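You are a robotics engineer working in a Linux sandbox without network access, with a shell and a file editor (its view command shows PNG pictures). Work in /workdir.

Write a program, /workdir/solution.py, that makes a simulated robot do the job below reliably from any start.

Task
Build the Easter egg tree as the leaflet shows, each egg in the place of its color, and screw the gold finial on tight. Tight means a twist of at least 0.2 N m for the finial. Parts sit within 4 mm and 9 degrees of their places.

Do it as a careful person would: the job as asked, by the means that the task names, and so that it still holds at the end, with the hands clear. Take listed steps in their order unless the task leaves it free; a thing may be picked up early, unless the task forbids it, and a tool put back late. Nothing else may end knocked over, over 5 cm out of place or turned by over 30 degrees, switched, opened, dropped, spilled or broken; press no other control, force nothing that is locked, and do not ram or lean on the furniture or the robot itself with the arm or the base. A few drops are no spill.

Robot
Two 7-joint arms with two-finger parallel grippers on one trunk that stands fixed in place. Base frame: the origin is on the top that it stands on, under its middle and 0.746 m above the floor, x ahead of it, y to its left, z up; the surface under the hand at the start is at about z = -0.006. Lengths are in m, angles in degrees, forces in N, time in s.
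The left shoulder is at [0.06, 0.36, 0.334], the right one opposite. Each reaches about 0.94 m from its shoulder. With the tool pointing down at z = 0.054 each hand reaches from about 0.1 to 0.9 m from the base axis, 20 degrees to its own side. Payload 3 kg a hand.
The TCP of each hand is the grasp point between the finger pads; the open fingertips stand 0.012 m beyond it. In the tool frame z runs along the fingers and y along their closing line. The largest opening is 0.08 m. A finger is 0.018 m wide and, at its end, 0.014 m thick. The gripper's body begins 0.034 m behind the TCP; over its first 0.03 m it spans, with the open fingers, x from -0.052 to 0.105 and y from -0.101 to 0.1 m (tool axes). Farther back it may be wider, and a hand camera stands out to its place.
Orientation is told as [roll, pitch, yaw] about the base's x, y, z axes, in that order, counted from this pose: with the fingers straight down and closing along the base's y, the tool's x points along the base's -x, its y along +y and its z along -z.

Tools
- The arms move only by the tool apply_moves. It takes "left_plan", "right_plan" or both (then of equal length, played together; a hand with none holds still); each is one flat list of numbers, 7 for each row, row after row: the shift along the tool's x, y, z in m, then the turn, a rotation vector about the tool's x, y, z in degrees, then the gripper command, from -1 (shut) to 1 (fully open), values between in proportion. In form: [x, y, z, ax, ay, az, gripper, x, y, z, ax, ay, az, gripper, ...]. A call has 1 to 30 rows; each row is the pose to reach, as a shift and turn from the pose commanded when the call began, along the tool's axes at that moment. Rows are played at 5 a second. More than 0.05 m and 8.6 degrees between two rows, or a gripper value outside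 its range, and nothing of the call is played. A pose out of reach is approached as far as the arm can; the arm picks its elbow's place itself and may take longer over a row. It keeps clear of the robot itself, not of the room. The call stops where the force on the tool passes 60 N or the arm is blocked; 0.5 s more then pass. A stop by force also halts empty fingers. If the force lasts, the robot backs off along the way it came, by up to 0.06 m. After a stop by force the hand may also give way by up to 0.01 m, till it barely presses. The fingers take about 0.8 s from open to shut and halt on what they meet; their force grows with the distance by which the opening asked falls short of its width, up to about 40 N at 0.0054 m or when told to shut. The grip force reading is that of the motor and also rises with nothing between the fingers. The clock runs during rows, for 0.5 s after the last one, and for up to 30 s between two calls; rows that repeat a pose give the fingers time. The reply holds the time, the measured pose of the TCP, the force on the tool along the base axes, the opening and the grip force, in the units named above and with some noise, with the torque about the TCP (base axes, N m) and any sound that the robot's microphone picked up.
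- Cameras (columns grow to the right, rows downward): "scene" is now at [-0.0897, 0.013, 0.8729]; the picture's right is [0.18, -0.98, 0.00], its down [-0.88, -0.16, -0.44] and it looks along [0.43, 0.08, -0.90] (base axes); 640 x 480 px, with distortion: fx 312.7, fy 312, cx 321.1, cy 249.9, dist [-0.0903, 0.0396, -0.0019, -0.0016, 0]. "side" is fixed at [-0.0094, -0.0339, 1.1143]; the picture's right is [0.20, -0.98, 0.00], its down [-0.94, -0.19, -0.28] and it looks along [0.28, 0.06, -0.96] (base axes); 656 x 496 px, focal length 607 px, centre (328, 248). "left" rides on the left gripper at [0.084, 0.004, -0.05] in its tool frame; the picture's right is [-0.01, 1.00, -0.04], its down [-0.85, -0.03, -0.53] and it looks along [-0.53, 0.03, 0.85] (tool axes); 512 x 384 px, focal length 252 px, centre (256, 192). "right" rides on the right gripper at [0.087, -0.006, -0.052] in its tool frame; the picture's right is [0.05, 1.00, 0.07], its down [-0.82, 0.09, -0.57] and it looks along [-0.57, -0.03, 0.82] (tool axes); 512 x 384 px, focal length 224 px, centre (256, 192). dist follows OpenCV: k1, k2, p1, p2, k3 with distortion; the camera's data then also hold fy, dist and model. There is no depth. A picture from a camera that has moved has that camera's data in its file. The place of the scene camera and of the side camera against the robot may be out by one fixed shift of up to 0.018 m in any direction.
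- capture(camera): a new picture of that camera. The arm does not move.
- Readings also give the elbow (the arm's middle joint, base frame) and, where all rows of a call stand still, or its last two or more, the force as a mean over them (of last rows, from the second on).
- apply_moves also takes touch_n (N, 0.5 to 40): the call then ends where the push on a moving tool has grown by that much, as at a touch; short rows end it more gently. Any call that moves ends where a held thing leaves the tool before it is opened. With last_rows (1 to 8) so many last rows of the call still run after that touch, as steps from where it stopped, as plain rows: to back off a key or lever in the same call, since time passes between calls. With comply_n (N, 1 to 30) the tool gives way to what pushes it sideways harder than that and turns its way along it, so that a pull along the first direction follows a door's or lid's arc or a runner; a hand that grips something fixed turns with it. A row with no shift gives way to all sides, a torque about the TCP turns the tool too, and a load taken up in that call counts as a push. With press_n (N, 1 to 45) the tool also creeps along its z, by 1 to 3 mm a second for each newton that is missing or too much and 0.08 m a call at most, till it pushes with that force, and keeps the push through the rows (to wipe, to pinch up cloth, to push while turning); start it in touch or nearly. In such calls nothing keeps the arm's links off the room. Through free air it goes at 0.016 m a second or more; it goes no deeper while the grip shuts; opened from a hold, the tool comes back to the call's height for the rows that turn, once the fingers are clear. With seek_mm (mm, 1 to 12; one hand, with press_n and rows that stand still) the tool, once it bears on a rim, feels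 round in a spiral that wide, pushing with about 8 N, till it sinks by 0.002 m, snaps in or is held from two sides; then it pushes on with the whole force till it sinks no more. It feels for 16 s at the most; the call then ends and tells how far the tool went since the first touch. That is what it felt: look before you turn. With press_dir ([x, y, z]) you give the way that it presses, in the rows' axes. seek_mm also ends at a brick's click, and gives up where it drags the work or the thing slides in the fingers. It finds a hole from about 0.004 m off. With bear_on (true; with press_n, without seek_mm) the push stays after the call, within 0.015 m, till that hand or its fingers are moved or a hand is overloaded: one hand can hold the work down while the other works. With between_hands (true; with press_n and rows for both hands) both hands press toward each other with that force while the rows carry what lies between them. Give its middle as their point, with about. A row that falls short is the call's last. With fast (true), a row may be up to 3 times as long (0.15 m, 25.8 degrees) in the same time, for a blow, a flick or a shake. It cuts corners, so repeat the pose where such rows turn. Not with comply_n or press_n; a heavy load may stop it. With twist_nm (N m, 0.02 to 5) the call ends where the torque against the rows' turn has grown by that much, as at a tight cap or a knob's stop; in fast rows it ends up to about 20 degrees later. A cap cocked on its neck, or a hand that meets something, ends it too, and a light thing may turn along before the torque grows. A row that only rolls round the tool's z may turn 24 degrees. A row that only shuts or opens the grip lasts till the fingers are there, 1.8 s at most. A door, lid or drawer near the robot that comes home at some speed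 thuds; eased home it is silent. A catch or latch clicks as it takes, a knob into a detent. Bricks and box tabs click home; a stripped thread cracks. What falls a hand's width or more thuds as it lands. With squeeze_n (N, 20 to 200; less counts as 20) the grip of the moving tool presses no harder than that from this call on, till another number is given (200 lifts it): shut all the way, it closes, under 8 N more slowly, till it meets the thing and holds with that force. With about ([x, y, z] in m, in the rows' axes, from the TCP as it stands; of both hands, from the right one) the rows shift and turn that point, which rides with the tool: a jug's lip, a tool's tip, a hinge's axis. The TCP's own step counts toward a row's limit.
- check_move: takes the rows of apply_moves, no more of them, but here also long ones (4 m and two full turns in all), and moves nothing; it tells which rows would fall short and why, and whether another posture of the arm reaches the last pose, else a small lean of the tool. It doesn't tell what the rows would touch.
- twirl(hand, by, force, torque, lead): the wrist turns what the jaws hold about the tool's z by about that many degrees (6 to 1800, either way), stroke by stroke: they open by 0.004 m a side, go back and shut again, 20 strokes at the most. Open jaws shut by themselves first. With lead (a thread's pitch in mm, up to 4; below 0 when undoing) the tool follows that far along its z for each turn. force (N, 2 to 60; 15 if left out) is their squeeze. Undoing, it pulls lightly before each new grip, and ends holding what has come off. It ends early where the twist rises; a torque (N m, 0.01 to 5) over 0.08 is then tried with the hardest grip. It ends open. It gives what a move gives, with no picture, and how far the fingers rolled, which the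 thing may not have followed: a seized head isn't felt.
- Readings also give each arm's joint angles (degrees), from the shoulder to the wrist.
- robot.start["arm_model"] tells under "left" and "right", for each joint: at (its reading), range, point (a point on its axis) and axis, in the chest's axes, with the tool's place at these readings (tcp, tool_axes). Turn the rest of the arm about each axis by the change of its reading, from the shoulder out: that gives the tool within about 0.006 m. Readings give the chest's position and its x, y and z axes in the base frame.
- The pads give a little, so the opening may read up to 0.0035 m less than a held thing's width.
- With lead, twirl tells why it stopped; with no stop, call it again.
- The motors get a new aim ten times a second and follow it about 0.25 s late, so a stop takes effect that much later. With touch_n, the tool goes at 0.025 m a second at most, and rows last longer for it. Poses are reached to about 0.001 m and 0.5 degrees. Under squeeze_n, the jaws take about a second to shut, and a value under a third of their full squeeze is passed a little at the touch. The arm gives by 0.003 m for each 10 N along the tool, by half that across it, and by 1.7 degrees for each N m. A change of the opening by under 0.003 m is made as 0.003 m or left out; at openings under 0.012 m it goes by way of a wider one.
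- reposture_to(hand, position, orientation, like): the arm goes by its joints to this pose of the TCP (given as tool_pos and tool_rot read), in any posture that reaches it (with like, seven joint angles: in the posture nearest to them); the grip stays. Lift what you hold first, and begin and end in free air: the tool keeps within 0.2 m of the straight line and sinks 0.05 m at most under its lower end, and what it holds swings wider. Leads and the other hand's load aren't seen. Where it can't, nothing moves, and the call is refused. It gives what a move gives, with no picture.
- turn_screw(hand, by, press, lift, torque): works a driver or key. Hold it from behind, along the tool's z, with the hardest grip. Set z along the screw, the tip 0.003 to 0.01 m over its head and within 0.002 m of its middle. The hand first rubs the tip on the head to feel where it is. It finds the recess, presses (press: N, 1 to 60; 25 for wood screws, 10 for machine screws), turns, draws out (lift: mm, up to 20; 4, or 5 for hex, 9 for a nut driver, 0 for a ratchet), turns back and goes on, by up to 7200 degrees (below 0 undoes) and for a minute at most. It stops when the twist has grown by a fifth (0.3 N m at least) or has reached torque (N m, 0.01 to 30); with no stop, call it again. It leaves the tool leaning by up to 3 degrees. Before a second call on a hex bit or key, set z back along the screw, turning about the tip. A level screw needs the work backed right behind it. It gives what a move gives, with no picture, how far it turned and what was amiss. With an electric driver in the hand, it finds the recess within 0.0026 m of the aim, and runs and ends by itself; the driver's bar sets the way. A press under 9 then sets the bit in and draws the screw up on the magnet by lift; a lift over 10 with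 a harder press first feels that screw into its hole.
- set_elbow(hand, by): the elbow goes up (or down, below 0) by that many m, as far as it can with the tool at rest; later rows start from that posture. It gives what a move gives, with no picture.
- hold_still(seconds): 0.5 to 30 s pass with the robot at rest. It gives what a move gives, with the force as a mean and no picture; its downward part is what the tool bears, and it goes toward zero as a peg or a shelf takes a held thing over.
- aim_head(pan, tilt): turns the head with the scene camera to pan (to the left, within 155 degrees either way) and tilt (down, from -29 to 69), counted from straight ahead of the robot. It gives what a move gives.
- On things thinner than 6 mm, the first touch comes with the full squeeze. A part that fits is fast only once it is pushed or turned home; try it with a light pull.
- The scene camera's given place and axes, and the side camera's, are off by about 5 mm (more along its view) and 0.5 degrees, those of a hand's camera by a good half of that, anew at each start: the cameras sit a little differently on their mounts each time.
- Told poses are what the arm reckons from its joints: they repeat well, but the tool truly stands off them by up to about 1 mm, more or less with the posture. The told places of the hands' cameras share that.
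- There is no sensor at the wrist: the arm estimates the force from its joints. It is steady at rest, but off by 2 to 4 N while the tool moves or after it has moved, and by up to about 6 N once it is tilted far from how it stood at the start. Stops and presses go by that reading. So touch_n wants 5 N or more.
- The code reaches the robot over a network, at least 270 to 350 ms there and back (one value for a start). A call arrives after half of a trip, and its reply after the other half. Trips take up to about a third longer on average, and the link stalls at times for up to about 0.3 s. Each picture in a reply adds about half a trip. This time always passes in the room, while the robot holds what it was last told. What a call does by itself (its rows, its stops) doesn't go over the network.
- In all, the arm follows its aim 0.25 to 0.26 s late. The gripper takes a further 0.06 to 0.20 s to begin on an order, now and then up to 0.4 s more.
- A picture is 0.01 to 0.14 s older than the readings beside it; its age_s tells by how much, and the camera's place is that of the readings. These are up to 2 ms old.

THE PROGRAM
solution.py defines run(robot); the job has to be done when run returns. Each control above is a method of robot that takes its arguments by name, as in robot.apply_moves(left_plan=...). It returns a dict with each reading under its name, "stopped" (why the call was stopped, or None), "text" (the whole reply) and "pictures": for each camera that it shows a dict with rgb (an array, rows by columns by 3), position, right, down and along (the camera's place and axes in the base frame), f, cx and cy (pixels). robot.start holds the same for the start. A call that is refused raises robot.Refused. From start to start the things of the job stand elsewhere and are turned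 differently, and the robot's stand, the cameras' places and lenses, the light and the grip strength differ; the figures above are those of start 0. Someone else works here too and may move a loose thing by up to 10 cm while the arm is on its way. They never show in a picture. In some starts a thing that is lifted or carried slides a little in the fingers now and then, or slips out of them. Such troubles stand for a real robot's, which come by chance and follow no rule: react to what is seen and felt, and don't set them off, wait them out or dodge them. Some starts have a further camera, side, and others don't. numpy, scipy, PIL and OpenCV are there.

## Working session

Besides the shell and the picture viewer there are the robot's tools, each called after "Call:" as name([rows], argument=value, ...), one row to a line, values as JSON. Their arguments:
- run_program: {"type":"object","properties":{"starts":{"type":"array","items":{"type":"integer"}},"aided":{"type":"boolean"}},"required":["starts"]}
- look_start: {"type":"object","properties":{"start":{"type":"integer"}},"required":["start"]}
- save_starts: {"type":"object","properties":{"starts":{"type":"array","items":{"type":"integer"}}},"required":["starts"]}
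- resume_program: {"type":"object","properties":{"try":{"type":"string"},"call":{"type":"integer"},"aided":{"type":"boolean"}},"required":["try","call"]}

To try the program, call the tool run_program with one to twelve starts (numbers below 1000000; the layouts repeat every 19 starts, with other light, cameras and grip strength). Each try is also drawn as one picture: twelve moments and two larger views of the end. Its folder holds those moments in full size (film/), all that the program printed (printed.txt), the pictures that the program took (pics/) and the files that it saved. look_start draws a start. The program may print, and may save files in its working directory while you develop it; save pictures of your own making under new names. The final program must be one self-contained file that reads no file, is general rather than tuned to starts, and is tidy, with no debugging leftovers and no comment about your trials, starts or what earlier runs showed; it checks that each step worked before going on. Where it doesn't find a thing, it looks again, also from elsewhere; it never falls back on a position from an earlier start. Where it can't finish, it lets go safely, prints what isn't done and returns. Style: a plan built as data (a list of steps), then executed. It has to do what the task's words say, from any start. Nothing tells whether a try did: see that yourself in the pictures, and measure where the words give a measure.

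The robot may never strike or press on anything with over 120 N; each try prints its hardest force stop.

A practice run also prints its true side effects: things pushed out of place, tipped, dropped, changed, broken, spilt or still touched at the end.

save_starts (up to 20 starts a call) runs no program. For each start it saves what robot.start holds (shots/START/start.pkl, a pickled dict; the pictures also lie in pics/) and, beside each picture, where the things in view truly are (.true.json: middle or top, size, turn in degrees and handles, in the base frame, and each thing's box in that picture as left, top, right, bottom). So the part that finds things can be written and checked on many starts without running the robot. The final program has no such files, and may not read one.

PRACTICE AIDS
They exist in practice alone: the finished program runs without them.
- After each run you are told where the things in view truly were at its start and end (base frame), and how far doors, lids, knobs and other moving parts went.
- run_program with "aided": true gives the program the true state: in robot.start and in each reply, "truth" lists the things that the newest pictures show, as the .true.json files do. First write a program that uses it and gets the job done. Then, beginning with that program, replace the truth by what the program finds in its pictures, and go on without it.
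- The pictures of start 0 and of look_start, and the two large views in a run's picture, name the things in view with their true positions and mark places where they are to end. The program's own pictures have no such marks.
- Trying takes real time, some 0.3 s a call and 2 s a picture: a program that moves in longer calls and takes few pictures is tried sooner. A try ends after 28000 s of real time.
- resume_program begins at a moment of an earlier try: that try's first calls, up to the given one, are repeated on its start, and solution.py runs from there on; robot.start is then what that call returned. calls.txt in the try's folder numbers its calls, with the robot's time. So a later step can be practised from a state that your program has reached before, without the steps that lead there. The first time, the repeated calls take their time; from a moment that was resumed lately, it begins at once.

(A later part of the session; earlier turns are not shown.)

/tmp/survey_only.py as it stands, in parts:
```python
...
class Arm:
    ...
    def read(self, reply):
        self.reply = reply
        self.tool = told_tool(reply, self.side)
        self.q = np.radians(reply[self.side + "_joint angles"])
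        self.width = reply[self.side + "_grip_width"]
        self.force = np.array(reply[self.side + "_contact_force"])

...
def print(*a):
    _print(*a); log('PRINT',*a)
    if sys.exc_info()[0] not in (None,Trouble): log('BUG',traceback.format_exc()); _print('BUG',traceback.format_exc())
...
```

```bash
cd /workdir && sed -n 225,578p src/p1_arm.py
```

```text
        return self.gap(self.body, R, p, obstacles, 0.21)

    def finger_gap(self, R, p, obstacles, opening):
        return self.gap(self.fingers(opening), R, p, obstacles, 0.12)


def stacked(poses):
    return np.array([pose.R for pose in poses]), np.array([pose.p for pose in poses])


def densify(poses, step=0.02, degrees=8.0):
    dense = [poses[0]]
    for a, b in zip(poses, poses[1:]):
        count = max(1, int(np.ceil(max(length(b.p - a.p) / step, a.angle_to(b) / degrees))))
        dense += [a.toward(b, k / count) for k in range(1, count + 1)]
    return dense


# ---------------------------------------------------------------- one arm in motion

FULL_OPENING = 0.08
TRUNK = np.vstack([chain((0, 0, -0.01), (0, 0, 0.03), 0.054, 0.01), chain((-0.01, 0, 0.05), (-0.01, 0, 0.3), 0.05, 0.02),
                   chain((-0.02, 0, 0.3), (-0.12, 0, 0.9), 0.06, 0.04)])


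class Arm:
    """Plans one arm's ways clear of the room, and plays them."""

    def __init__(self, robot, side):
        self.robot, self.side, self.sign = robot, side, 1 if side == "left" else -1
        self.linkage = Linkage(robot.start, side)
        self.told_mount = told_tool(robot.start, side).inv @ told_camera(robot.start["pictures"][side])
        self.mount = self.told_mount
        self.hand = Hand(self.mount, side)
        self.other = None
        self.surroundings = Obstacles
        self.load = NO_BALLS
        self.rest = np.radians([-8 if side == "left" else 6, -30, 0, 148, 0, 62, 0])
        self.parked = self.staying = False
        self.trail, self.failures = [], []
        self.read(robot.start)
        self.aim = self.tool
        self.grip = self.bite = self.width

    # -- readings

    def read(self, reply):
        self.reply = reply
        self.tool = told_tool(reply, self.side)
        self.q = np.radians(reply[self.side + "_joint angles"])
        self.width = reply[self.side + "_grip_width"]
        self.force = np.array(reply[self.side + "_contact_force"])

    def ask(self, control, **arguments):
        """Calls a control and takes in its readings. After a stop, both tools aim at where they are."""
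        reply = getattr(self.robot, control)(**arguments)
        for arm in self, self.other:
            arm.read(reply)
            if reply["stopped"]:
                arm.aim = arm.tool

    def bulk(self):
        """Balls round the arm where it is to be while the other one works."""
        q = self.q if self.staying else self.rest
        return np.vstack([np.c_[self.linkage.centres(q)[0], self.linkage.radii], self.linkage.column,
                          placed(self.linkage.tool(q), np.vstack([self.hand.balls, self.load]))])

    # -- planning

    def robot_obstacles(self):
        return Obstacles(balls=[TRUNK, swollen(self.other.bulk(), 0.02)])

    def arm_gap(self, q, obstacles):
        centres, radii = self.linkage.centres(q), self.linkage.radii
        first, last = Linkage.SHOULDER_BALLS, -Linkage.WRIST_BALLS
        gap = ((obstacles + self.robot_obstacles()).gap(centres[:, first:]) - radii[first:]).min(1)
        own = Obstacles(balls=[swollen(self.linkage.column, 0.02)]).gap(centres[:, last:]) - radii[last:]
        return np.minimum.reduce([gap, own.min(1), self.linkage.fold_gap(centres)])

    def hand_gaps(self, R, p, obstacles, opening, load=NO_BALLS):
        """Clearances of the hand's body, its fingers and its load at each pose, less what the robot keeps from itself."""
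        robot = np.vstack([self.other.bulk(), self.linkage.column])
        wide, close = (obstacles + Obstacles(balls=[swollen(TRUNK, margin - 0.014), swollen(robot, margin)])
                       for margin in (0.028, 0.014))
        carried = np.ones(len(p))
        if len(load):
            carried = (close.gap(p[:, None] + load[:, :3] @ R.transpose(0, 2, 1), 0.06) - load[:, 3]).min(1)
        return np.c_[self.hand.body_gap(R, p, wide), self.hand.finger_gap(R, p, close, opening), carried]

    def misgivings(self, R, p):
        """The cost of poses like those at which this arm has already met trouble."""
        count = np.zeros(len(p))
        for pose in self.failures:
            count += (length(p - pose.p) < 0.012) & ((R * pose.R).sum((1, 2)) > 1 + 2 * np.cos(np.radians(22)))
        return np.where(count > 1, np.inf, 2.5 * count)

    def awkwardness(self, q):
        degrees = np.degrees(q)
        cramped = np.maximum(0, 1 - self.linkage.slack(q) / 12) + np.maximum(0, degrees[:, 5] - 125) / 8
        twisted = (degrees[:, 2] / 90) ** 2 + (degrees[:, 4] / 140) ** 2 + ((degrees[:, 0] - 25) / 150) ** 2
        return 2 * cramped + twisted + 0.1 * np.abs(q - self.q).max(1)

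    def postures(self, pose, count=8):
        """A varied handful of the least awkward postures for a pose."""
        q = self.linkage.solutions(pose)
        q = q[np.argsort(self.awkwardness(q))]
        chosen = []
        while len(q) and len(chosen) < count:
            chosen.append(q[0])
            q = q[np.abs(q - q[0]).max(1) > np.radians(20)]
        return np.array(chosen).reshape(-1, 7)

    def posture_for(self, poses, obstacles):
        """(cost, posture at the first pose) from which the arm can go through all poses, or None."""
        first = self.postures(poses[0])
        if not len(first):
            return None
        q, fine, trail = first, np.ones(len(first), bool), [first]
        for pose in densify(poses, 0.05, 15)[1:]:
            q, arrived = self.linkage.follow(q, pose)
            fine &= arrived & (self.linkage.slack(q) > 1.5)
            trail.append(q)
        if not fine.any():
            return None
        trail = np.array(trail)[:, fine]
        gap = self.arm_gap(trail.reshape(-1, 7), obstacles).reshape(len(trail), -1).min(0)
        cost = self.awkwardness(trail.reshape(-1, 7)).reshape(len(trail), -1).max(0) + np.maximum(0, 0.05 - gap) * 40
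        lurch = np.degrees(np.abs(np.diff(trail, axis=0)).max((0, 2), initial=0))
        cost += np.maximum(0, lurch / 18 - 1)
        cost[(gap < 0.012) | (lurch > 50)] = np.inf
        best = np.argmin(cost)
        return (cost[best], trail[0, best]) if np.isfinite(cost[best]) else None

    def gaps(self, q, obstacles):
        """Clearances of the arm, the hand's body, the fingers and the load, in each posture."""
        hand = self.hand_gaps(*self.linkage.tools(q), obstacles, self.width, self.load)
        return np.c_[self.arm_gap(q, obstacles), hand]

    # -- moving

    def travel(self, goal):
        """Goes to a posture through free air; the other arm makes room first."""
        if not self.other.staying:
            self.other.park()
        self.parked = False
        for q in Route(self, goal, self.surroundings()).find():
            self.trail = self.trail[-8:] + [q]
            self.sweep_to(q)

    def park(self):
        if not self.parked:
            stayed, self.other.staying = self.other.staying, True
            try:
                self.travel(self.rest)
            finally:
                self.other.staying = stayed
            self.parked = True

    def sweep_to(self, goal, depth=0):
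        """One straight move of the joints, halved where the robot would refuse it or correct the tool's way or lean."""
        axes, places = self.linkage.tools(np.linspace(self.q, goal, 15))
        strays = length(places - np.linspace(places[0], places[-1], 15)).max() > 0.13
        dips = places[:, 2].min() < places[[0, -1], 2].min() - 0.03
        sways = length(axes[:, 2] - unit(np.linspace(axes[0, 2], axes[-1, 2], 15))).max() > (0.05 if len(self.load) else 0.12)
        if depth >= 3 or not (strays or dips or sways):
            pose = self.linkage.tool(goal)
            angles = Rotation.from_matrix(pose.R @ DOWN).as_euler("xyz", degrees=True)
            try:
                self.ask("reposture_to", hand=self.side, position=pose.p.tolist(), orientation=angles.tolist(),
                         like=np.degrees(goal).tolist())
                return self.arrive(pose)
            except self.robot.Refused:
                if depth >= 3:
                    return self.move(*map(Pose, axes[2::2], places[2::2]))
        for part in ((self.q + goal) / 2, goal):
            self.sweep_to(part, depth + 1)

    def arrive(self, pose):
        self.check_load()
        if self.reply["stopped"] or length(self.tool.p - pose.p) > 4 * MM or self.tool.angle_to(pose) > 2:
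            self.aim = self.tool
            raise Trouble(f"the {self.side} arm did not arrive: {self.reply['stopped'] or 'it fell short'}")
        self.aim = pose

    def play(self, poses, **options):
        """Plays one row for each pose; tells whether the call was stopped or fell short."""
        command = float(np.clip(2 * self.grip / FULL_OPENING - 1, -1, 1))
        for k in range(0, len(poses), 30):
            steps = [self.aim.inv @ pose for pose in poses[k:k + 30]]
            rows = np.array([[*step.p, *np.degrees(rotvec(step.R)), command] for step in steps]).round(7)
            rows[:, 5] = np.unwrap(rows[:, 5], period=360)
            try:
                self.ask("apply_moves", **{self.side + "_plan": rows.ravel().tolist()}, **options)
            except self.robot.Refused as refusal:
                raise Trouble(f"the {self.side} arm would not move: {refusal}") from None
            halted = self.reply["stopped"] or rows[:, :6].any() and "out of reach" in self.reply["text"]
            self.aim = self.tool if halted else poses[k:k + 30][-1]
            self.check_load()
            if halted:
                return True
        return False

    def check_load(self):
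        if len(self.load) and "left the tool" in self.reply["text"]:
            self.width = self.robot.hold_still(seconds=1)[self.side + "_grip_width"]
        if len(self.load) and self.width < self.bite / 3:
            self.load, self.aim = NO_BALLS, self.tool
            raise Trouble(f"the part has left the {self.side} hand")

    def move(self, *poses, step=0.03):
        """Straight moves of the tool through free air."""
        self.play(densify([self.aim, *poses], step)[1:])
        self.arrive(poses[-1])

    def trim(self, pose):
        """Makes up for what the tool is still short of a pose, unless something is in its way."""
        for _ in range(2):
            if length(pose.p - self.tool.p) > 0.35 * MM or self.tool.angle_to(pose) > 0.6:
                self.play([self.aim @ self.tool.inv @ pose])
            if length(self.force) > 9:
                self.play([self.tool])
                return

    def feel(self, goal, touch=6.0, step=0.005):
        """A slow straight move that ends at a touch; tells whether it did. A touch counts when it repeats."""
        for attempt in range(5):
            before = self.tool.p
            if not self.play(densify([self.aim, goal], step, 3)[1:], touch_n=touch):
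                return False
            if attempt and length(self.tool.p - before) < 1.2 * MM:
                break
        return True

    def open_to(self, width):
        self.grip = width
        self.play([self.aim])

    def shut(self, squeeze):
        self.grip = 0.0
        self.play([self.aim], squeeze_n=squeeze)
        self.bite = self.width

    def roll_room(self, sense):
        """By how many degrees the wrist can still roll clockwise (1) or back (-1)."""
        limit = self.linkage.high[6] if sense != self.sign else self.linkage.low[6]
        return max(np.degrees(abs(limit - self.q[6])) - 35, 1)

    def roll(self, centre, degrees, shift=0.0):
        """Rolls the tool about its own direction through a centre, and shifts it; gives the degrees that it has rolled."""
        start, before = self.aim, self.q[6]
        shares = np.linspace(0, 1, int(np.ceil(abs(degrees) / 20)) + 1)[1:]
        poses = [start.turned_about(centre, turn(start.z, share * degrees)).shifted(share * shift) for share in shares]
        return -self.sign * np.degrees(self.q[6] - before) if self.play(poses) else degrees

    def twist(self):
        """The torque against a clockwise roll."""
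        return -self.tool.z @ self.reply[self.side + "_wrist_torque"]


def fixed_parts(arms):
    return np.vstack([TRUNK] + [arm.linkage.column for arm in arms])


class Route:
    """Finds postures to pass through, by straight moves of the joints, from an arm's present posture to a goal."""

    WANTED = np.array([0.03, 0.022, 0.022, 0.018])  # clearances of the arm, the hand's body, the fingers and the load
    CHECKS = np.array([28, 28, 24, 24, 10, 12, 7])  # for each radian of each joint

    def __init__(self, arm, goal, obstacles):
        self.arm, self.linkage, self.obstacles, self.ends = arm, arm.linkage, obstacles, np.array([arm.q, goal])
        self.at_ends, self.caution = arm.gaps(self.ends, obstacles) - 2 * MM, 1.0

    def find(self):
        for self.caution in 1.0, 0.4, 0.15:
            postures = [self.ends[1]] if self.passable(*self.ends) else self.by_stopovers() or self.by_groping()
            if postures:
                return postures
        raise Trouble(f"no clear way for the {self.arm.side} arm")

    def clear(self, q):
        """Which postures have room enough; less will do near ends that are tight themselves."""
        away = np.abs(q[:, None] - self.ends).max(2)
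        needed = np.minimum(self.caution * self.WANTED, (self.at_ends + self.caution * 0.03 * away[..., None]).min(1))
        return (self.arm.gaps(q, self.obstacles) >= needed).all(1)

    def line(self, a, b):
        return np.linspace(a, b, int(np.abs(b - a) @ self.CHECKS) + 3)

    def passable(self, a, b):
        q = self.line(a, b)
        return self.clear(q[2::5]).all() and self.clear(q).all()

    def stopovers(self):
        """Postures that the arm has come by, and others above and between the ends."""
        found = list(self.arm.trail)
        for q in np.linspace(*self.ends, 5):
            pose = self.linkage.tool(q)
            for shift in ((0, 0, 0.05), (0, 0, 0.12), (-0.07, 0, 0.05), (0.06, 0, 0.1), (-0.09, 0, -0.04),
                          (0, 0, 0.29 - pose.p[2]), -0.08 * pose.z):
                options = self.linkage.solutions(pose.shifted(shift))
                if len(options):
                    found.append(options[np.argmin(length(options - q))])
            found += [np.r_[np.radians([swung, -25, 0, 143, 0, 62]), q[6]] for swung in (10, 40)]
        return np.array(found)

    def by_stopovers(self):
        extra = self.stopovers()
        nodes = np.vstack([self.ends, extra[self.clear(extra)]])
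        places, proven = self.linkage.tools(nodes)[1], set()
        cost = np.abs(nodes[:, None] - nodes).max(2) + 3 * length(places[:, None] - places) + 0.3
        for _ in range(150):
            _, before = dijkstra(cost, indices=0, return_predecessors=True)
            if before[1] < 0:
                break
            path = [1]
            while path[0]:
                path.insert(0, int(before[path[0]]))
            for edge in zip(path, path[1:]):
                if edge not in proven and not self.passable(nodes[edge[0]], nodes[edge[1]]):
                    cost[edge] = cost[edge[::-1]] = 0
                    break
                proven.add(edge)
            else:
                return list(nodes[path[1:]])
        return None

    def by_groping(self):
        """Grows trails of clear moves from both ends till two of them meet."""
        low = np.maximum(self.ends.min(0) - 0.8, self.linkage.low + 0.05)
        high = np.minimum(self.ends.max(0) + 0.8, self.linkage.high - 0.05)
        trails = [[[end]] for end in self.ends]
        for k, target in enumerate(np.random.default_rng(0).uniform(low, high, (2500, 7))):
            if self.grow(trails[k % 2], target, 14) and self.grow(trails[1 - k % 2], trails[k % 2][-1][-1], None):
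                out, back = trails[0][-1], trails[1][-1]
                if np.allclose(out[-1], back[-1]):
                    return self.shortened(out + back[-2::-1])
        return None

    def grow(self, trails, target, steps):
        """Extends the nearest trail toward a target; tells whether it got anywhere."""
        trail = trails[np.argmin(np.abs([trail[-1] for trail in trails] - target) @ self.CHECKS)]
        q = self.line(trail[-1], target)[1:steps]
        free = np.cumprod(self.clear(q)).sum()
        if free:
            trails.append(trail + [q[free - 1]])
        return free > 0

    def shortened(self, trail):
        postures = []
        while len(trail) > 1:
            trail = trail[next(k for k in range(len(trail) - 1, 0, -1) if k == 1 or self.passable(trail[0], trail[k])):]
            postures.append(trail[0])
        return postures
```

```bash
cd /workdir && awk '$1>=345 && $1<=520 {printf "%s:%s:%s ", $1,$2,substr($4,1,3)}' runs/090_start303/calls.txt; echo; cat dev/mont.py | head -30; ls runs/090_start303/pics/*.png | awk -F/ '{print $NF}' | awk -F_ '$1>=345 && $1<=520' | tr '\n' ' '
```

```text
345:596.8:app 346:598.4:rep 347:600.1:rep 348:601.8:rep 349:605.1:rep 350:607.5:rep 351:607.9:cap 352:609.4:app 353:609.7:cap 354:612.0:app 355:613.0:app 356:614.0:app 357:616.6:app 358:617.0:cap 359:619.0:app 360:620.8:app 361:621.1:cap 362:623.2:rep 363:625.1:rep 364:625.4:cap 365:628.2:rep 366:628.5:cap 367:631.8:rep 368:632.1:cap 369:640.6:app 370:642.3:rep 371:645.1:rep 372:646.8:rep 373:649.7:rep 374:650.0:cap 375:653.2:app 376:654.7:app 377:655.1:cap 378:656.3:app 379:657.4:app 380:659.0:app 381:661.1:app 382:663.0:hol 383:664.9:rep 384:666.8:rep 385:667.1:cap 386:669.5:rep 387:669.8:cap 388:672.4:rep 389:675.0:rep 390:675.3:cap 391:679.1:rep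 392:679.4:cap 393:682.1:rep 394:683.7:rep 395:685.5:rep 396:685.8:cap 397:717.6:app 398:720.2:rep 399:723.5:rep 400:726.6:rep 401:728.9:rep 402:730.5:rep 403:731.9:rep 404:732.2:cap 405:735.6:app 406:737.1:app 407:737.4:cap 408:738.6:app 409:739.7:app 410:741.3:app 411:744.1:app 412:746.2:rep 413:748.1:hol 414:750.3:rep 415:752.1:rep 416:754.6:rep 417:757.0:rep 418:757.3:cap 419:759.8:rep 420:760.1:cap 421:762.7:rep 422:765.2:rep 423:765.5:cap 424:768.5:rep 425:770.5:rep 426:770.8:cap 427:773.8:rep 428:776.0:rep 429:776.3:cap 430:808.0:app 431:810.2:rep 432:812.5:rep 433:814.5:rep 434:814.8:cap 435:818.2:app 436:819.6:app 437:819.9:cap 438:821.1:app 439:822.2:app 440:823.8:app 441:825.6:app 442:827.5:rep 443:829.0:rep 444:830.9:rep 445:831.2:cap 446:833.4:app 447:834.4:app 448:835.5:app 449:838.2:app 450:839.3:app 451:840.5:app 452:842.4:app 453:842.7:cap 454:851.6:app 455:855.0:rep 456:857.2:rep 457:859.5:rep 458:859.8:cap 459:863.1:app 460:864.5:app 461:864.8:cap 462:866.2:app 463:867.2:app 464:868.9:app 465:870.9:app 466:873.0:rep 467:875.0:rep 468:876.8:rep 469:878.7:rep 470:880.8:rep 471:881.1:cap 472:883.1:app 473:885.7:app 474:887.0:app 475:888.4:app 476:890.3:app 477:890.7:cap 478:893.5:app 479:894.8:rep 480:896.8:rep 481:898.9:rep 482:900.9:rep 483:902.9:rep 484:903.2:cap 485:906.4:app 486:907.8:app 487:908.1:cap 488:909.4:app 489:910.4:app 490:911.8:app 491:913.5:app 492:915.6:rep 493:917.7:rep 494:919.6:rep 495:921.5:rep 496:921.8:cap 497:923.4:app 498:923.7:cap 499:925.9:app 500:926.9:app 501:928.0:app 502:930.0:app 503:931.5:app 504:931.8:cap 505:933.6:app 506:935.1:app 507:936.3:app 508:937.5:app 509:938.8:app 510:940.0:app 511:941.3:app 512:943.0:app 513:944.4:app 514:947.5:app 515:948.9:app 516:950.3:app 517:951.6:app 518:952.8:app 519:954.0:app 520:955.3:app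 
import sys
from PIL import Image, ImageDraw
def mont(files,out,cols=2,scale=1.5,rot=False):
    ims=[Image.open(f).convert('RGB') for f in files]
    w=int(max(i.width for i in ims)*scale); h=int(max(i.height for i in ims)*scale)
    W=Image.new('RGB',(w*cols,h*((len(ims)+cols-1)//cols)))
    for k,(i,f) in enumerate(zip(ims,files)):
        if rot: i=i.rotate(180)
        i=i.resize((int(i.width*scale),int(i.height*scale)),Image.LANCZOS)
        ImageDraw.Draw(i).text((3,3),f.split('/')[-1],fill=(255,0,0))
        W.paste(i,(w*(k%cols),h*(k//cols)))
    W.save(out)
if __name__=='__main__':
    mont(sys.argv[5:],sys.argv[1],int(sys.argv[2]),float(sys.argv[3]),int(sys.argv[4]))
346_left.png 349_left.png 359_left.png 361_left.png 367_left.png 370_left.png 373_left.png 381_right.png 385_right.png 395_right.png 397_right.png 402_right.png 406_right.png 409_right.png 411_right.png 413_right.png 419_left.png 423_left.png 431_left.png 433_left.png 436_left.png 438_left.png 442_right.png 451_left.png 454_left.png 466_left.png 468_left.png 471_left.png 474_left.png 477_right.png 483_left.png 486_left.png 494_left.png 502_left.png 508_left.png 511_left.png 
```

```bash
cd /workdir && F=$(ls runs/090_start303/pics/*.png | awk -F/ '{split($NF,a,"_"); if (a[1]+0>=466 && a[1]+0<=650) print}' | head -30); echo $F | wc -w; python dev/mont.py /tmp/m.png 6 0.62 0 $F
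```

```text
29
```

View /tmp/m.png

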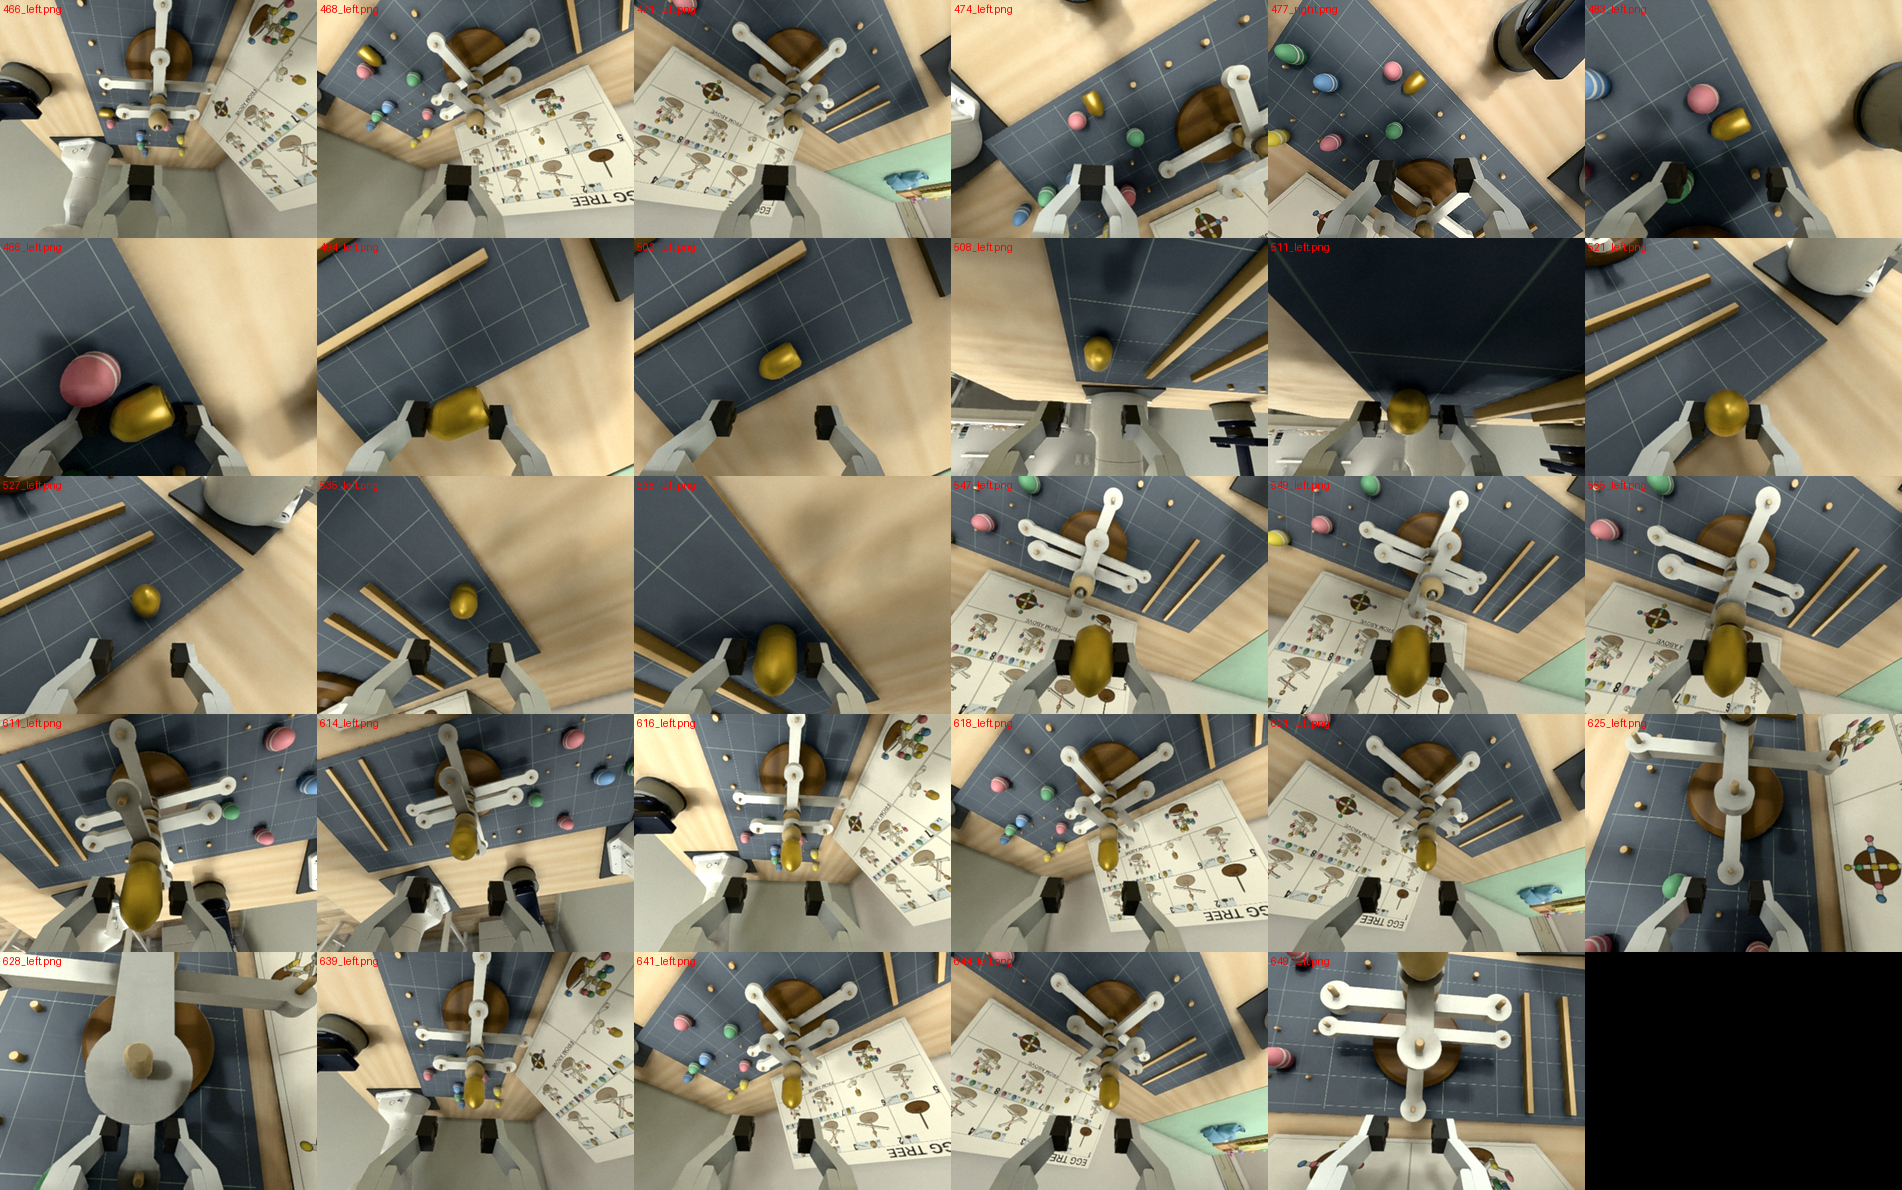

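```bash
cd /workdir && F=$(ls runs/090_start303/pics/*.png | awk -F/ '{split($NF,a,"_"); if (a[1]+0>=402 && a[1]+0<=474) print}' | head -30); echo $F | wc -w; python dev/mont.py /tmp/m.png 5 0.75 0 $F
```

```text
18
```

View /tmp/m.png

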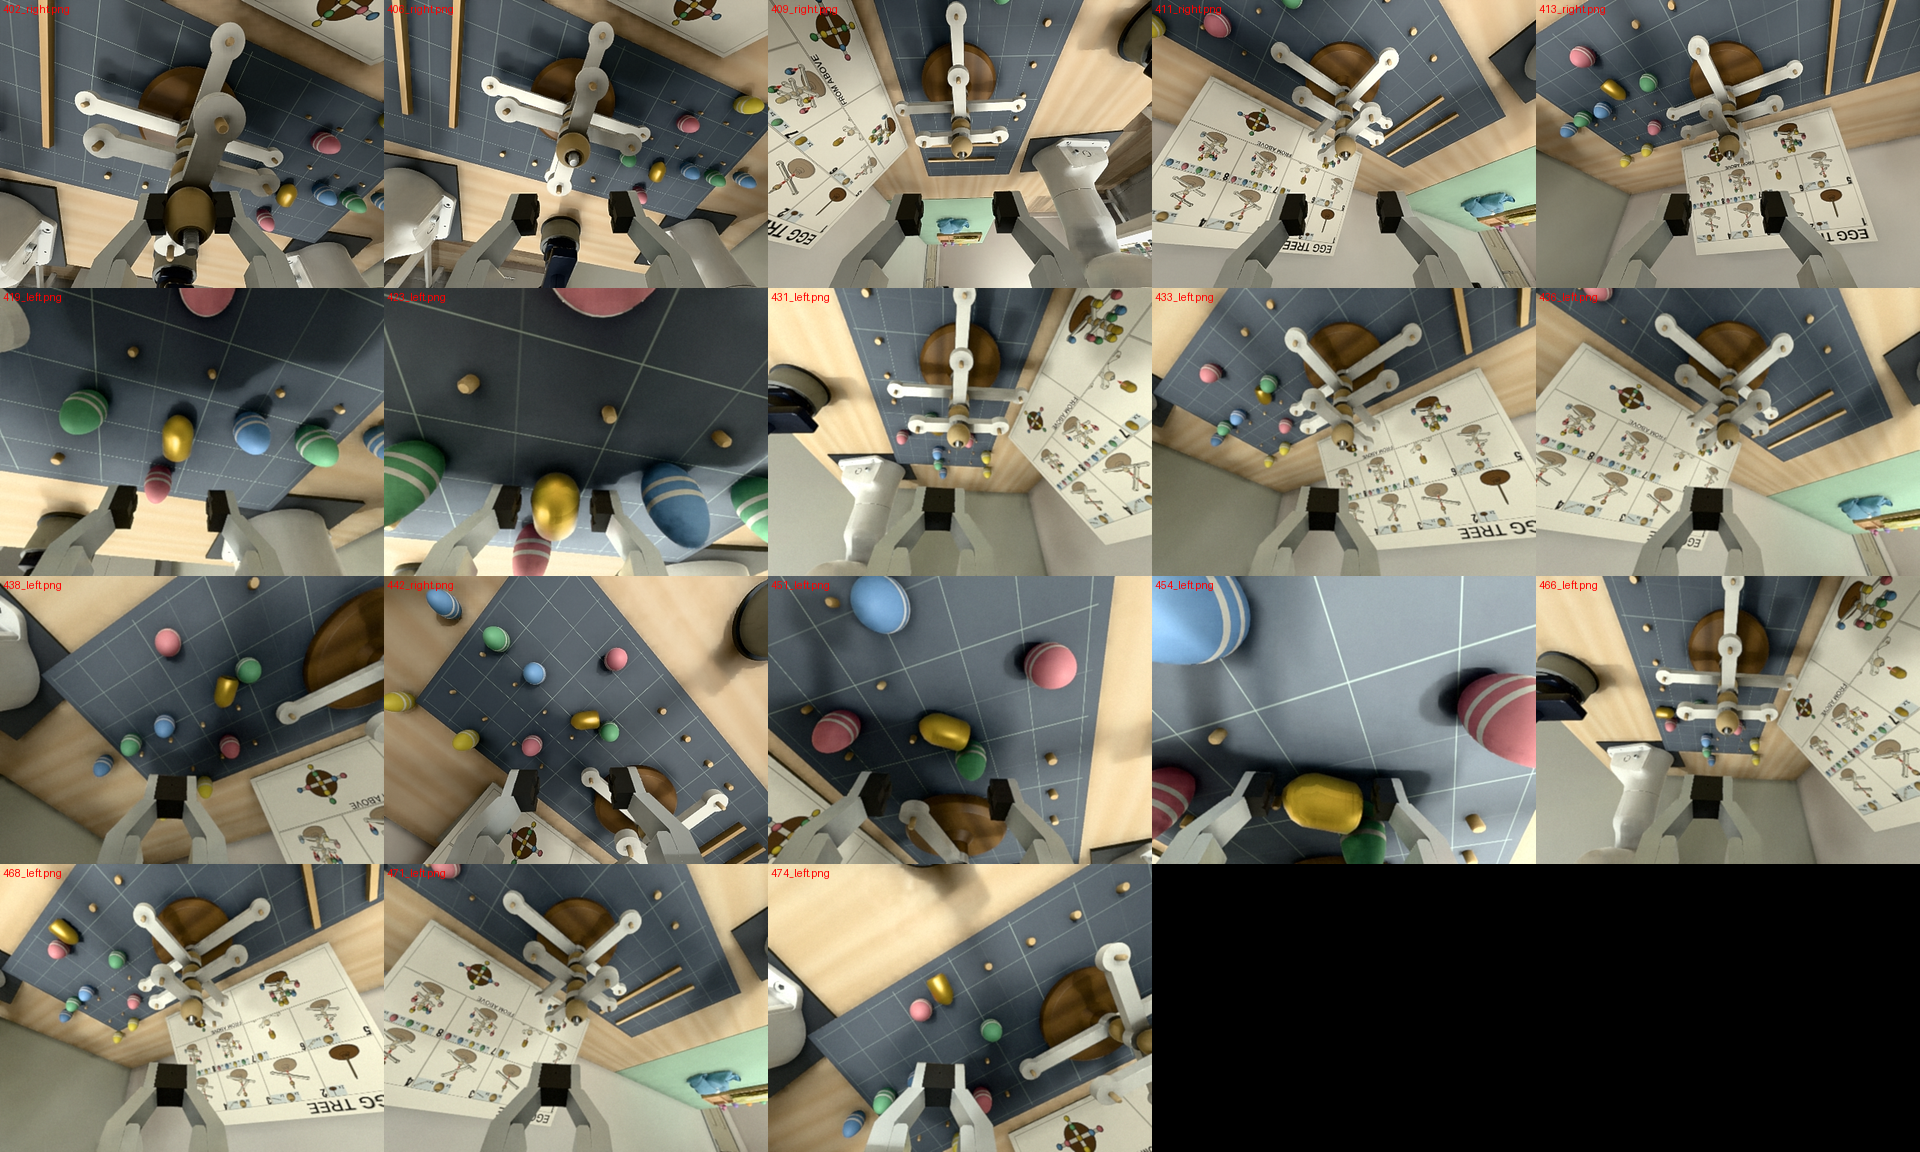

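```bash
cd /workdir && cat > solution.py <<'E'
def run(robot):
    print(robot.start["stopped"])
    print(robot.start["text"][:600])
E
awk 'NR>1{d=$2-p; printf "%s:%.1f%s ", $1,d,($4=="apply_moves"?"":substr($4,1,3))} {p=$2}' runs/090_start303/calls.txt | tr ' ' '\n' | awk -F: '$1>=503 && $1<=800' | tr '\n' ' '
```

```text
503:1.5 504:0.3cap 505:1.8 506:1.5 507:1.2 508:1.2 509:1.3 510:1.2 511:1.3 512:1.7 513:1.4 514:3.1 515:1.4 516:1.4 517:1.3 518:1.2 519:1.2 520:1.3 521:1.2 522:1.2 523:1.7 524:1.5 525:3.2 526:1.3 527:1.4 528:1.2 529:1.3 530:1.2 531:1.2 532:1.2 533:1.2 534:1.7 535:1.5 536:3.6 537:1.4 538:1.4 539:1.2 540:1.2 541:1.3 542:1.3 543:1.3 544:1.3 545:1.6 546:1.4 547:3.4 548:1.4 549:1.4 550:1.3 551:1.2 552:1.3 553:1.2 554:1.2 555:1.3 556:1.7 557:1.4 558:0.4cap 559:2.0 560:1.9 561:0.3cap 562:3.1rep 563:0.3cap 564:2.5rep 565:0.4cap 566:2.6rep 567:2.5rep 568:0.3cap 569:2.6 570:2.3rep 571:2.7rep 572:0.3cap 573:3.2 574:1.4 575:0.3cap 576:1.2 577:1.0 578:1.8 579:1.0 580:1.3 581:1.8 582:1.9rep 583:1.8rep 584:1.8rep 585:0.3cap 586:2.5rep 587:0.4cap 588:2.6rep 589:2.4rep 590:0.4cap 591:3.6 592:1.8rep 593:1.8rep 594:1.6rep 595:0.3cap 596:3.2 597:1.5 598:0.3cap 599:1.1 600:1.1 601:1.6 602:1.0 603:1.4 604:2.1 605:2.2rep 606:2.1rep 607:0.4cap 608:2.4rep 609:0.3cap 610:2.6rep 611:2.5rep 612:0.3cap 613:3.1 614:2.4rep 615:0.3cap 616:3.4 617:1.4 618:0.3cap 619:1.2 620:1.0 621:1.7 622:1.6 623:1.4 624:1.0 625:1.0 626:1.0 627:1.0 628:1.1 629:1.0 630:1.0 631:1.0 632:1.1 633:1.0 634:1.0 635:1.1 636:1.0 637:1.8 638:1.4 639:3.4 640:1.5 641:1.4 642:1.0 643:1.1 644:1.0 645:1.2 646:1.0 647:1.2 648:1.1 649:1.0 650:1.0 651:1.1 652:1.0 653:1.0 654:1.0 655:1.1 656:1.0 657:1.7 658:1.4 659:1.0 660:3.4 661:1.3 662:1.4 663:1.0 664:1.0 665:1.0 666:1.1 667:1.1 668:1.0 669:1.0 670:1.1 671:1.1 672:1.0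 673:1.0 674:1.1 675:1.0 676:1.0 677:1.1 678:1.7 679:1.5 680:1.2 681:1.5 682:1.0 683:1.8 684:1.4 685:2.9 686:1.8rep 687:1.9rep 688:2.1rep 689:0.3cap 690:3.3 691:1.7 692:0.3cap 693:1.3 694:1.0 695:1.7 696:3.4 697:1.6 698:1.4 699:1.2 700:1.1 701:1.0 702:1.1 703:1.6 704:1.4 705:1.2 706:1.4 707:1.0 708:1.0 709:1.0 710:1.1 711:1.7 712:1.4 713:1.3 714:1.4 715:1.1 716:1.1 717:1.0 718:1.0 719:2.1 720:1.5 721:1.2 722:1.5 723:1.0 724:1.1 725:1.0 726:1.0 727:1.7 728:1.5 729:1.2 730:1.5 731:1.0 732:1.0 733:1.1 734:1.0 735:1.7 736:1.5 737:1.2 738:1.4 739:1.1 740:1.0 741:1.0 742:1.0 743:1.7 744:1.4 745:1.4 746:1.5 747:1.1 748:1.0 749:1.1 750:1.0 751:1.7 752:1.4 753:1.2 754:1.5 755:1.0 756:1.1 757:1.0 758:1.1 759:1.8 760:1.4 761:1.4 762:2.0 763:1.5 764:2.1 765:1.7rep 766:1.7rep 767:1.7rep 768:1.7rep 769:1.6rep 770:0.3cap 771:2.5rep 772:0.3cap 773:2.6rep 774:2.4rep 775:0.3cap 776:3.8 777:2.1rep 778:2.1rep 779:2.0rep 780:2.1rep 781:0.3cap 782:3.2 783:1.5 784:0.3cap 785:1.2 786:1.1 787:1.6 788:1.8 789:1.7rep 790:1.5rep 791:0.4cap 792:1.6 793:0.4cap 794:2.2 795:1.1 796:1.2 797:2.4 798:0.3cap 799:2.0 800:1.8 
```

Call:
resume_program(try="090_start303", call=3)

```text
start 303: the program ran to its end; ended at 13 s after 0 calls; force stops 0; side effects: none; picture: runs/091_start303/film.png
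truly, at the start (base frame, m): longest branch middle [0.338, 0.284, 0.023], turned 84.0 degrees; spacer bead middle [0.147, 0.208, 0.008], turned -166.0 degrees; pink peg egg middle [0.187, -0.144, 0.023], turned 29.0 degrees; blue peg egg middle [0.276, -0.364, 0.015], turned 37.0 degrees; long branch middle [0.46, 0.277, 0.023], turned 78.0 degrees; spacer bead middle [0.441, -0.045, 0.015], turned -135.0 degrees; yellow peg egg middle [0.421, -0.246, 0.023], turned -121.0 degrees; green peg egg middle [0.271, -0.082, 0.023], turned -117.0 degrees; short branch middle [0.254, 0.289, 0.019], turned 57.0 degrees; spacer bead middle [0.142, 0.08, 0.008], turned 145.0 degrees; blue peg egg middle [0.273, -0.221, 0.023], turned 115.0 degrees; pink peg egg middle [0.365, -0.161, 0.023], turned 107.0 degrees; shortest branch middle [0.381, 0.285, 0.023], turned -99.0 degrees; spacer bead middle [0.125, 0.019, 0.008], turned -80.0 degrees; green peg egg middle [0.268, -0.286, 0.023], turned -95.0 degrees; yellow peg egg middle [0.435, -0.359, 0.015], turned -116.0 degrees
truly, at the end (base frame, m): longest branch middle [0.338, 0.284, 0.023], turned 84.0 degrees; spacer bead middle [0.147, 0.208, 0.008], turned -166.0 degrees; pink peg egg middle [0.187, -0.144, 0.023], turned 29.0 degrees; blue peg egg middle [0.276, -0.364, 0.015], turned 37.0 degrees; long branch middle [0.46, 0.277, 0.023], turned 78.0 degrees; spacer bead middle [0.441, -0.045, 0.015], turned -135.0 degrees; yellow peg egg middle [0.421, -0.246, 0.023], turned -121.0 degrees; green peg egg middle [0.271, -0.082, 0.023], turned -117.0 degrees; short branch middle [0.254, 0.289, 0.019], turned 57.0 degrees; spacer bead middle [0.142, 0.08, 0.008], turned 145.0 degrees; blue peg egg middle [0.273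, -0.221, 0.023], turned 115.0 degrees; pink peg egg middle [0.365, -0.161, 0.023], turned 107.0 degrees; shortest branch middle [0.381, 0.285, 0.023], turned -99.0 degrees; spacer bead middle [0.125, 0.019, 0.008], turned -80.0 degrees; green peg egg middle [0.268, -0.286, 0.023], turned -95.0 degrees; yellow peg egg middle [0.435, -0.359, 0.015], turned -116.0 degrees
None
t: 12.9
left_tool_pos: [0.481, 0.1578, 0.2878]
left_tool_rot: [-0.1, 0.1, 0.5]
left_contact_force: [-0.2, -0.4, 1.1]
left_wrist_torque: [0.19, -0.09, -0.01]
left_grip_width: 0.0802
left_grasp_force: 0.1
left_joint angles: [18.3, -10.8, 7.2, 137.6, 1.9, 53.1, 24.7]
left_elbow: [0.077, 0.3428, 0.6601]
right_tool_pos: [0.4273, -0.358, 0.2999]
right_tool_rot: [0.0, -0.1, 0.0]
right_contact_force: [1.8, -2.2, 3.2]
right_wrist_torque: [0.35, 0.16, 0.08]
right_grip_width: 0.0802
right_grasp_force: 0.0
right_joint angles: [-0.4, -30.1, 0.7, 153.4, 0.4, 56.6, 0.0]
right_elbow: [-0.027, -0.3581, 0.6491]
```

Call:
resume_program(try="090_start303", call=503)

```text
start 303: the program ran to its end; ended at 932 s after 0 calls; force stops 1, the hardest at 60 N; side effects: et finial is still touched; picture: runs/092_start303/film.png
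truly, at the start (base frame, m): longest branch middle [0.338, 0.284, 0.023], turned 84.0 degrees; spacer bead middle [0.147, 0.208, 0.008], turned -166.0 degrees; pink peg egg middle [0.187, -0.144, 0.023], turned 29.0 degrees; blue peg egg middle [0.276, -0.364, 0.015], turned 37.0 degrees; long branch middle [0.46, 0.277, 0.023], turned 78.0 degrees; spacer bead middle [0.441, -0.045, 0.015], turned -135.0 degrees; yellow peg egg middle [0.421, -0.246, 0.023], turned -121.0 degrees; green peg egg middle [0.271, -0.082, 0.023], turned -117.0 degrees; short branch middle [0.254, 0.289, 0.019], turned 57.0 degrees; spacer bead middle [0.142, 0.08, 0.008], turned 145.0 degrees; blue peg egg middle [0.273, -0.221, 0.023], turned 115.0 degrees; pink peg egg middle [0.365, -0.161, 0.023], turned 107.0 degrees; shortest branch middle [0.381, 0.285, 0.023], turned -99.0 degrees; spacer bead middle [0.125, 0.019, 0.008], turned -80.0 degrees; green peg egg middle [0.268, -0.286, 0.023], turned -95.0 degrees; yellow peg egg middle [0.435, -0.359, 0.015], turned -116.0 degrees
truly, at the end (base frame, m): longest branch middle [0.345, 0.051, 0.057], turned 86.0 degrees; spacer bead middle [0.345, 0.051, 0.141], turned 115.0 degrees; pink peg egg middle [0.187, -0.144, 0.023], turned 29.0 degrees; blue peg egg middle [0.276, -0.364, 0.015], turned 37.0 degrees; long branch middle [0.345, 0.05, 0.093], turned -5.0 degrees; spacer bead middle [0.345, 0.05, 0.106], turned 125.0 degrees; yellow peg egg middle [0.421, -0.246, 0.023], turned -121.0 degrees; green peg egg middle [0.271, -0.082, 0.023], turned -117.0 degrees; short branch middle [0.345, 0.05, 0.128], turned 86.0 degrees; spacer bead middle [0.345, 0.051, 0.177], turned -20.0 degrees; blue peg egg middle [0.273,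 -0.221, 0.023], turned 115.0 degrees; pink peg egg middle [0.365, -0.161, 0.023], turned 107.0 degrees; shortest branch middle [0.345, 0.05, 0.164], turned -3.0 degrees; spacer bead middle [0.345, 0.05, 0.07], turned -168.0 degrees; green peg egg middle [0.268, -0.286, 0.023], turned -95.0 degrees; yellow peg egg middle [0.435, -0.359, 0.015], turned -116.0 degrees
stopped in row 2 (left hand): the force on the tool changed by as much as was asked; the commanded pose now lies on the row's line, as far along as the tool got
t: 931.5
left_tool_pos: [0.3459, 0.0504, 0.2193]
left_tool_rot: [0.1, 0.4, 14.8]
left_contact_force: [-1.4, 2.0, 0.1]
left_wrist_torque: [0.13, -0.22, 0.06]
left_grip_width: 0.0277
left_grasp_force: 29.7
left_joint angles: [40.2, -11.5, 7.1, 150.0, 2.5, 41.7, 60.2]
left_elbow: [0.066, 0.3408, 0.6599]
right_tool_pos: [0.4378, -0.3193, 0.3344]
right_tool_rot: [0.1, 0.0, 5.8]
right_contact_force: [-2.2, -2.0, 2.3]
right_wrist_torque: [0.31, -0.12, 0.0]
right_grip_width: 0.0429
right_grasp_force: 0.1
right_joint angles: [6.0, -29.9, 0.1, 147.9, 0.2, 61.9, 0.2]
right_elbow: [-0.0251, -0.3691, 0.648
```

```bash
cd /workdir && cp dev/solution_v089.py solution.py && cmp solution.py runs/090_start303/solution.py && echo same; awk 'NR>1{d=$2-p; if($4=="reposture_to") printf "r "; else if ($4=="capture") printf "C%s ",$1; else printf "%.1f%s ", d,($4=="apply_moves"?"":"H")} {p=$2}' runs/090_start303/calls.txt | cut -c1-2100
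```

```text
same
7.6 5.1 r r C6 r C8 r C10 r C12 r C14 r C16 r C18 r r C21 r C23 r C25 r r C28 r C30 r r C33 r r r C37 r C39 r C41 r C43 r C45 r C47 r C49 r r C52 r r r C56 r r C59 r r C62 r r C65 r r C68 20.6 r r r C73 3.4 1.4 C76 1.2 1.1 1.6 1.9 r r r C84 2.1 1.0 1.0 2.7 1.1 1.3 1.8 C92 15.2 r r r r C98 3.2 1.4 C101 1.2 1.1 1.4 1.8 r r r r r r r r r r r r C118 2.1 2.6 1.9 1.9 C123 12.6 r r r r C129 3.4 1.5 C132 1.5 1.8 r r C137 1.8 C139 2.4 1.6 C142 7.0 C144 2.2 1.9 C147 3.2 r r r C152 3.5 1.4 C155 1.4 1.0 1.7 2.0 r r r C163 1.6 C165 2.1 1.0 2.8 C169 1.7 1.9 C172 2.0 r r r C177 3.2 1.4 C180 1.2 1.0 1.4 2.0 r r C187 2.6 C189 r C191 1.6 C193 2.3 1.1 1.0 1.6 C198 2.2 1.4 2.2 r C203 1.8 C205 r C207 1.7 C209 2.4 1.7 C212 5.6 C214 2.1 1.8 C217 3.2 r r r r C223 3.4 1.5 C226 1.1 1.1 1.6 2.1 r r r r C235 1.6 C237 2.1 1.0 1.1 2.8 C242 1.6 1.8 C245 1.8 r r r C250 3.2 1.6 C253 1.2 1.0 1.5 2.0 r r C260 1.7 C262 2.3 1.2 1.0 1.8 C267 4.1 C269 2.1 1.9 C272 3.3 r r r r C278 3.4 1.5 C281 1.3 1.0 1.7 2.0 r r r C289 1.5 C291 2.2 1.0 1.1 2.8 C296 1.6 1.8 C299 1.4 r r r C304 3.2 1.5 C307 1.3 1.1 1.4 2.0 r r r r r C317 1.7 C319 2.4 1.0 1.0 1.9 C324 3.0 1.0 C327 2.1 1.9 C330 2.3 r r r r r r C338 3.5 1.4 C341 1.2 1.0 1.6 2.1 r r r r r C351 1.5 C353 2.3 1.0 1.0 2.6 C358 2.0 1.8 C361 r r C364 r C366 r C368 8.5 r r r r C374 3.2 1.5 C377 1.2 1.1 1.6 2.1 1.9H r r C385 r C387 r r C390 r C392 r r r C396 31.8 r r r r r r C404 3.4 1.5 C407 1.2 1.1 1.6 2.8 r 1.9H r r r r C418 r C420 r r C423 r r C426 r r C429 31.7 r r r C434 3.4 1.4 C437 1.2 1.1 1.6 1.8 r r r C445 2.2 1.0 1.1 2.7 1.1 1.2 1.9 C453 8.9 r r r C458 3.3 1.4 C461 1.4 1.0 1.7 2.0 r r r r r C471 2.0 2.6 1.3 1.4 1.9 C477 2.8 r r r r r C484 3.2 1.4 C487 1.3 1.0 1.4 1.7 r r r r C496 1.6 C498 2.2 1.0 1.1 2.0 1.5 C504 1.8 1.5 1.2 1.2 1.3 1.2 1.3 1.7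 1.4 3.1 1.4 1.4 1.3 1.2 1.2 1.3 1.2 1.2 1.7 1.5 3.2 1.3 1.4 1.2 1.3 1.2 1.2 1.2 1.2 1.7 1.5 3.6 1.4 1.4 1.2 1.2 1.3 1.3 1.3 1.3 1.6 1.4 3.4 1.4 1.4 1.3 1.2 1.3 1.2 1.2 1.3 1.7 1.4 C558 2.0 1.9 C561 r C563 r C565 r r C568 2.6 r r C572 3.2 1.4 C575 1.2 1.0 1.8 1.0 1.3 1.8 r r r C585 r C587 r r C590 3.6 r r r C595 3.
```

```bash
cd /workdir && python - <<'E'
s=open('dev/meas.py').read()
new='''END={
 '090_start303':[(356,168),(333,-69),(442,40),(247,59),(352,121),(338,-22),(398,45),(292,54),(345,49.7)],
 '090_start309':[(359,190),(383,-43),(467,85),(275,62),(362,144),(382,4),(424,81),(320,67),(371.3,73.7)],
 '090_start305':[(426,158),(412,-75),(515,39),(323,46),(422,113),(417,-29),(472,38),(368,45),(419.2,41.8)],
 '090_start302':[(408,97),(387,-147),(498,-31),(298,-18),(402,49),(392,-99),(452,-28),(344,-21),(397.5,-24.8)],
 '090_start319':[(358,184),(383,-50),(467,77),(274,56),(363,138),(378,-4),(423,72),(319,62),(370.6,66.7)],
 '090_start300':[(361,187),(381,-48),(468,78),(274,61),(366,140),(376,-2),(424,74),(319,65),(371,69.3)],
}
if __name__'''
open('dev/meas.py','w').write(s.replace("if __name__",new))
E
R="090_start303 090_start309 090_start305 090_start302 090_start319 090_start300"
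(timeout 500 python -m dev.meas 0 3 > /tmp/m1.txt 2>&1 &) ; (timeout 500 python -m dev.meas 3 6 > /tmp/m2.txt 2>&1 &); (timeout 500 python -m dev.g2 /tmp/g.png $R > /tmp/g.txt 2>&1 &); nproc; sleep 1; echo started
```

```text
2
started
```

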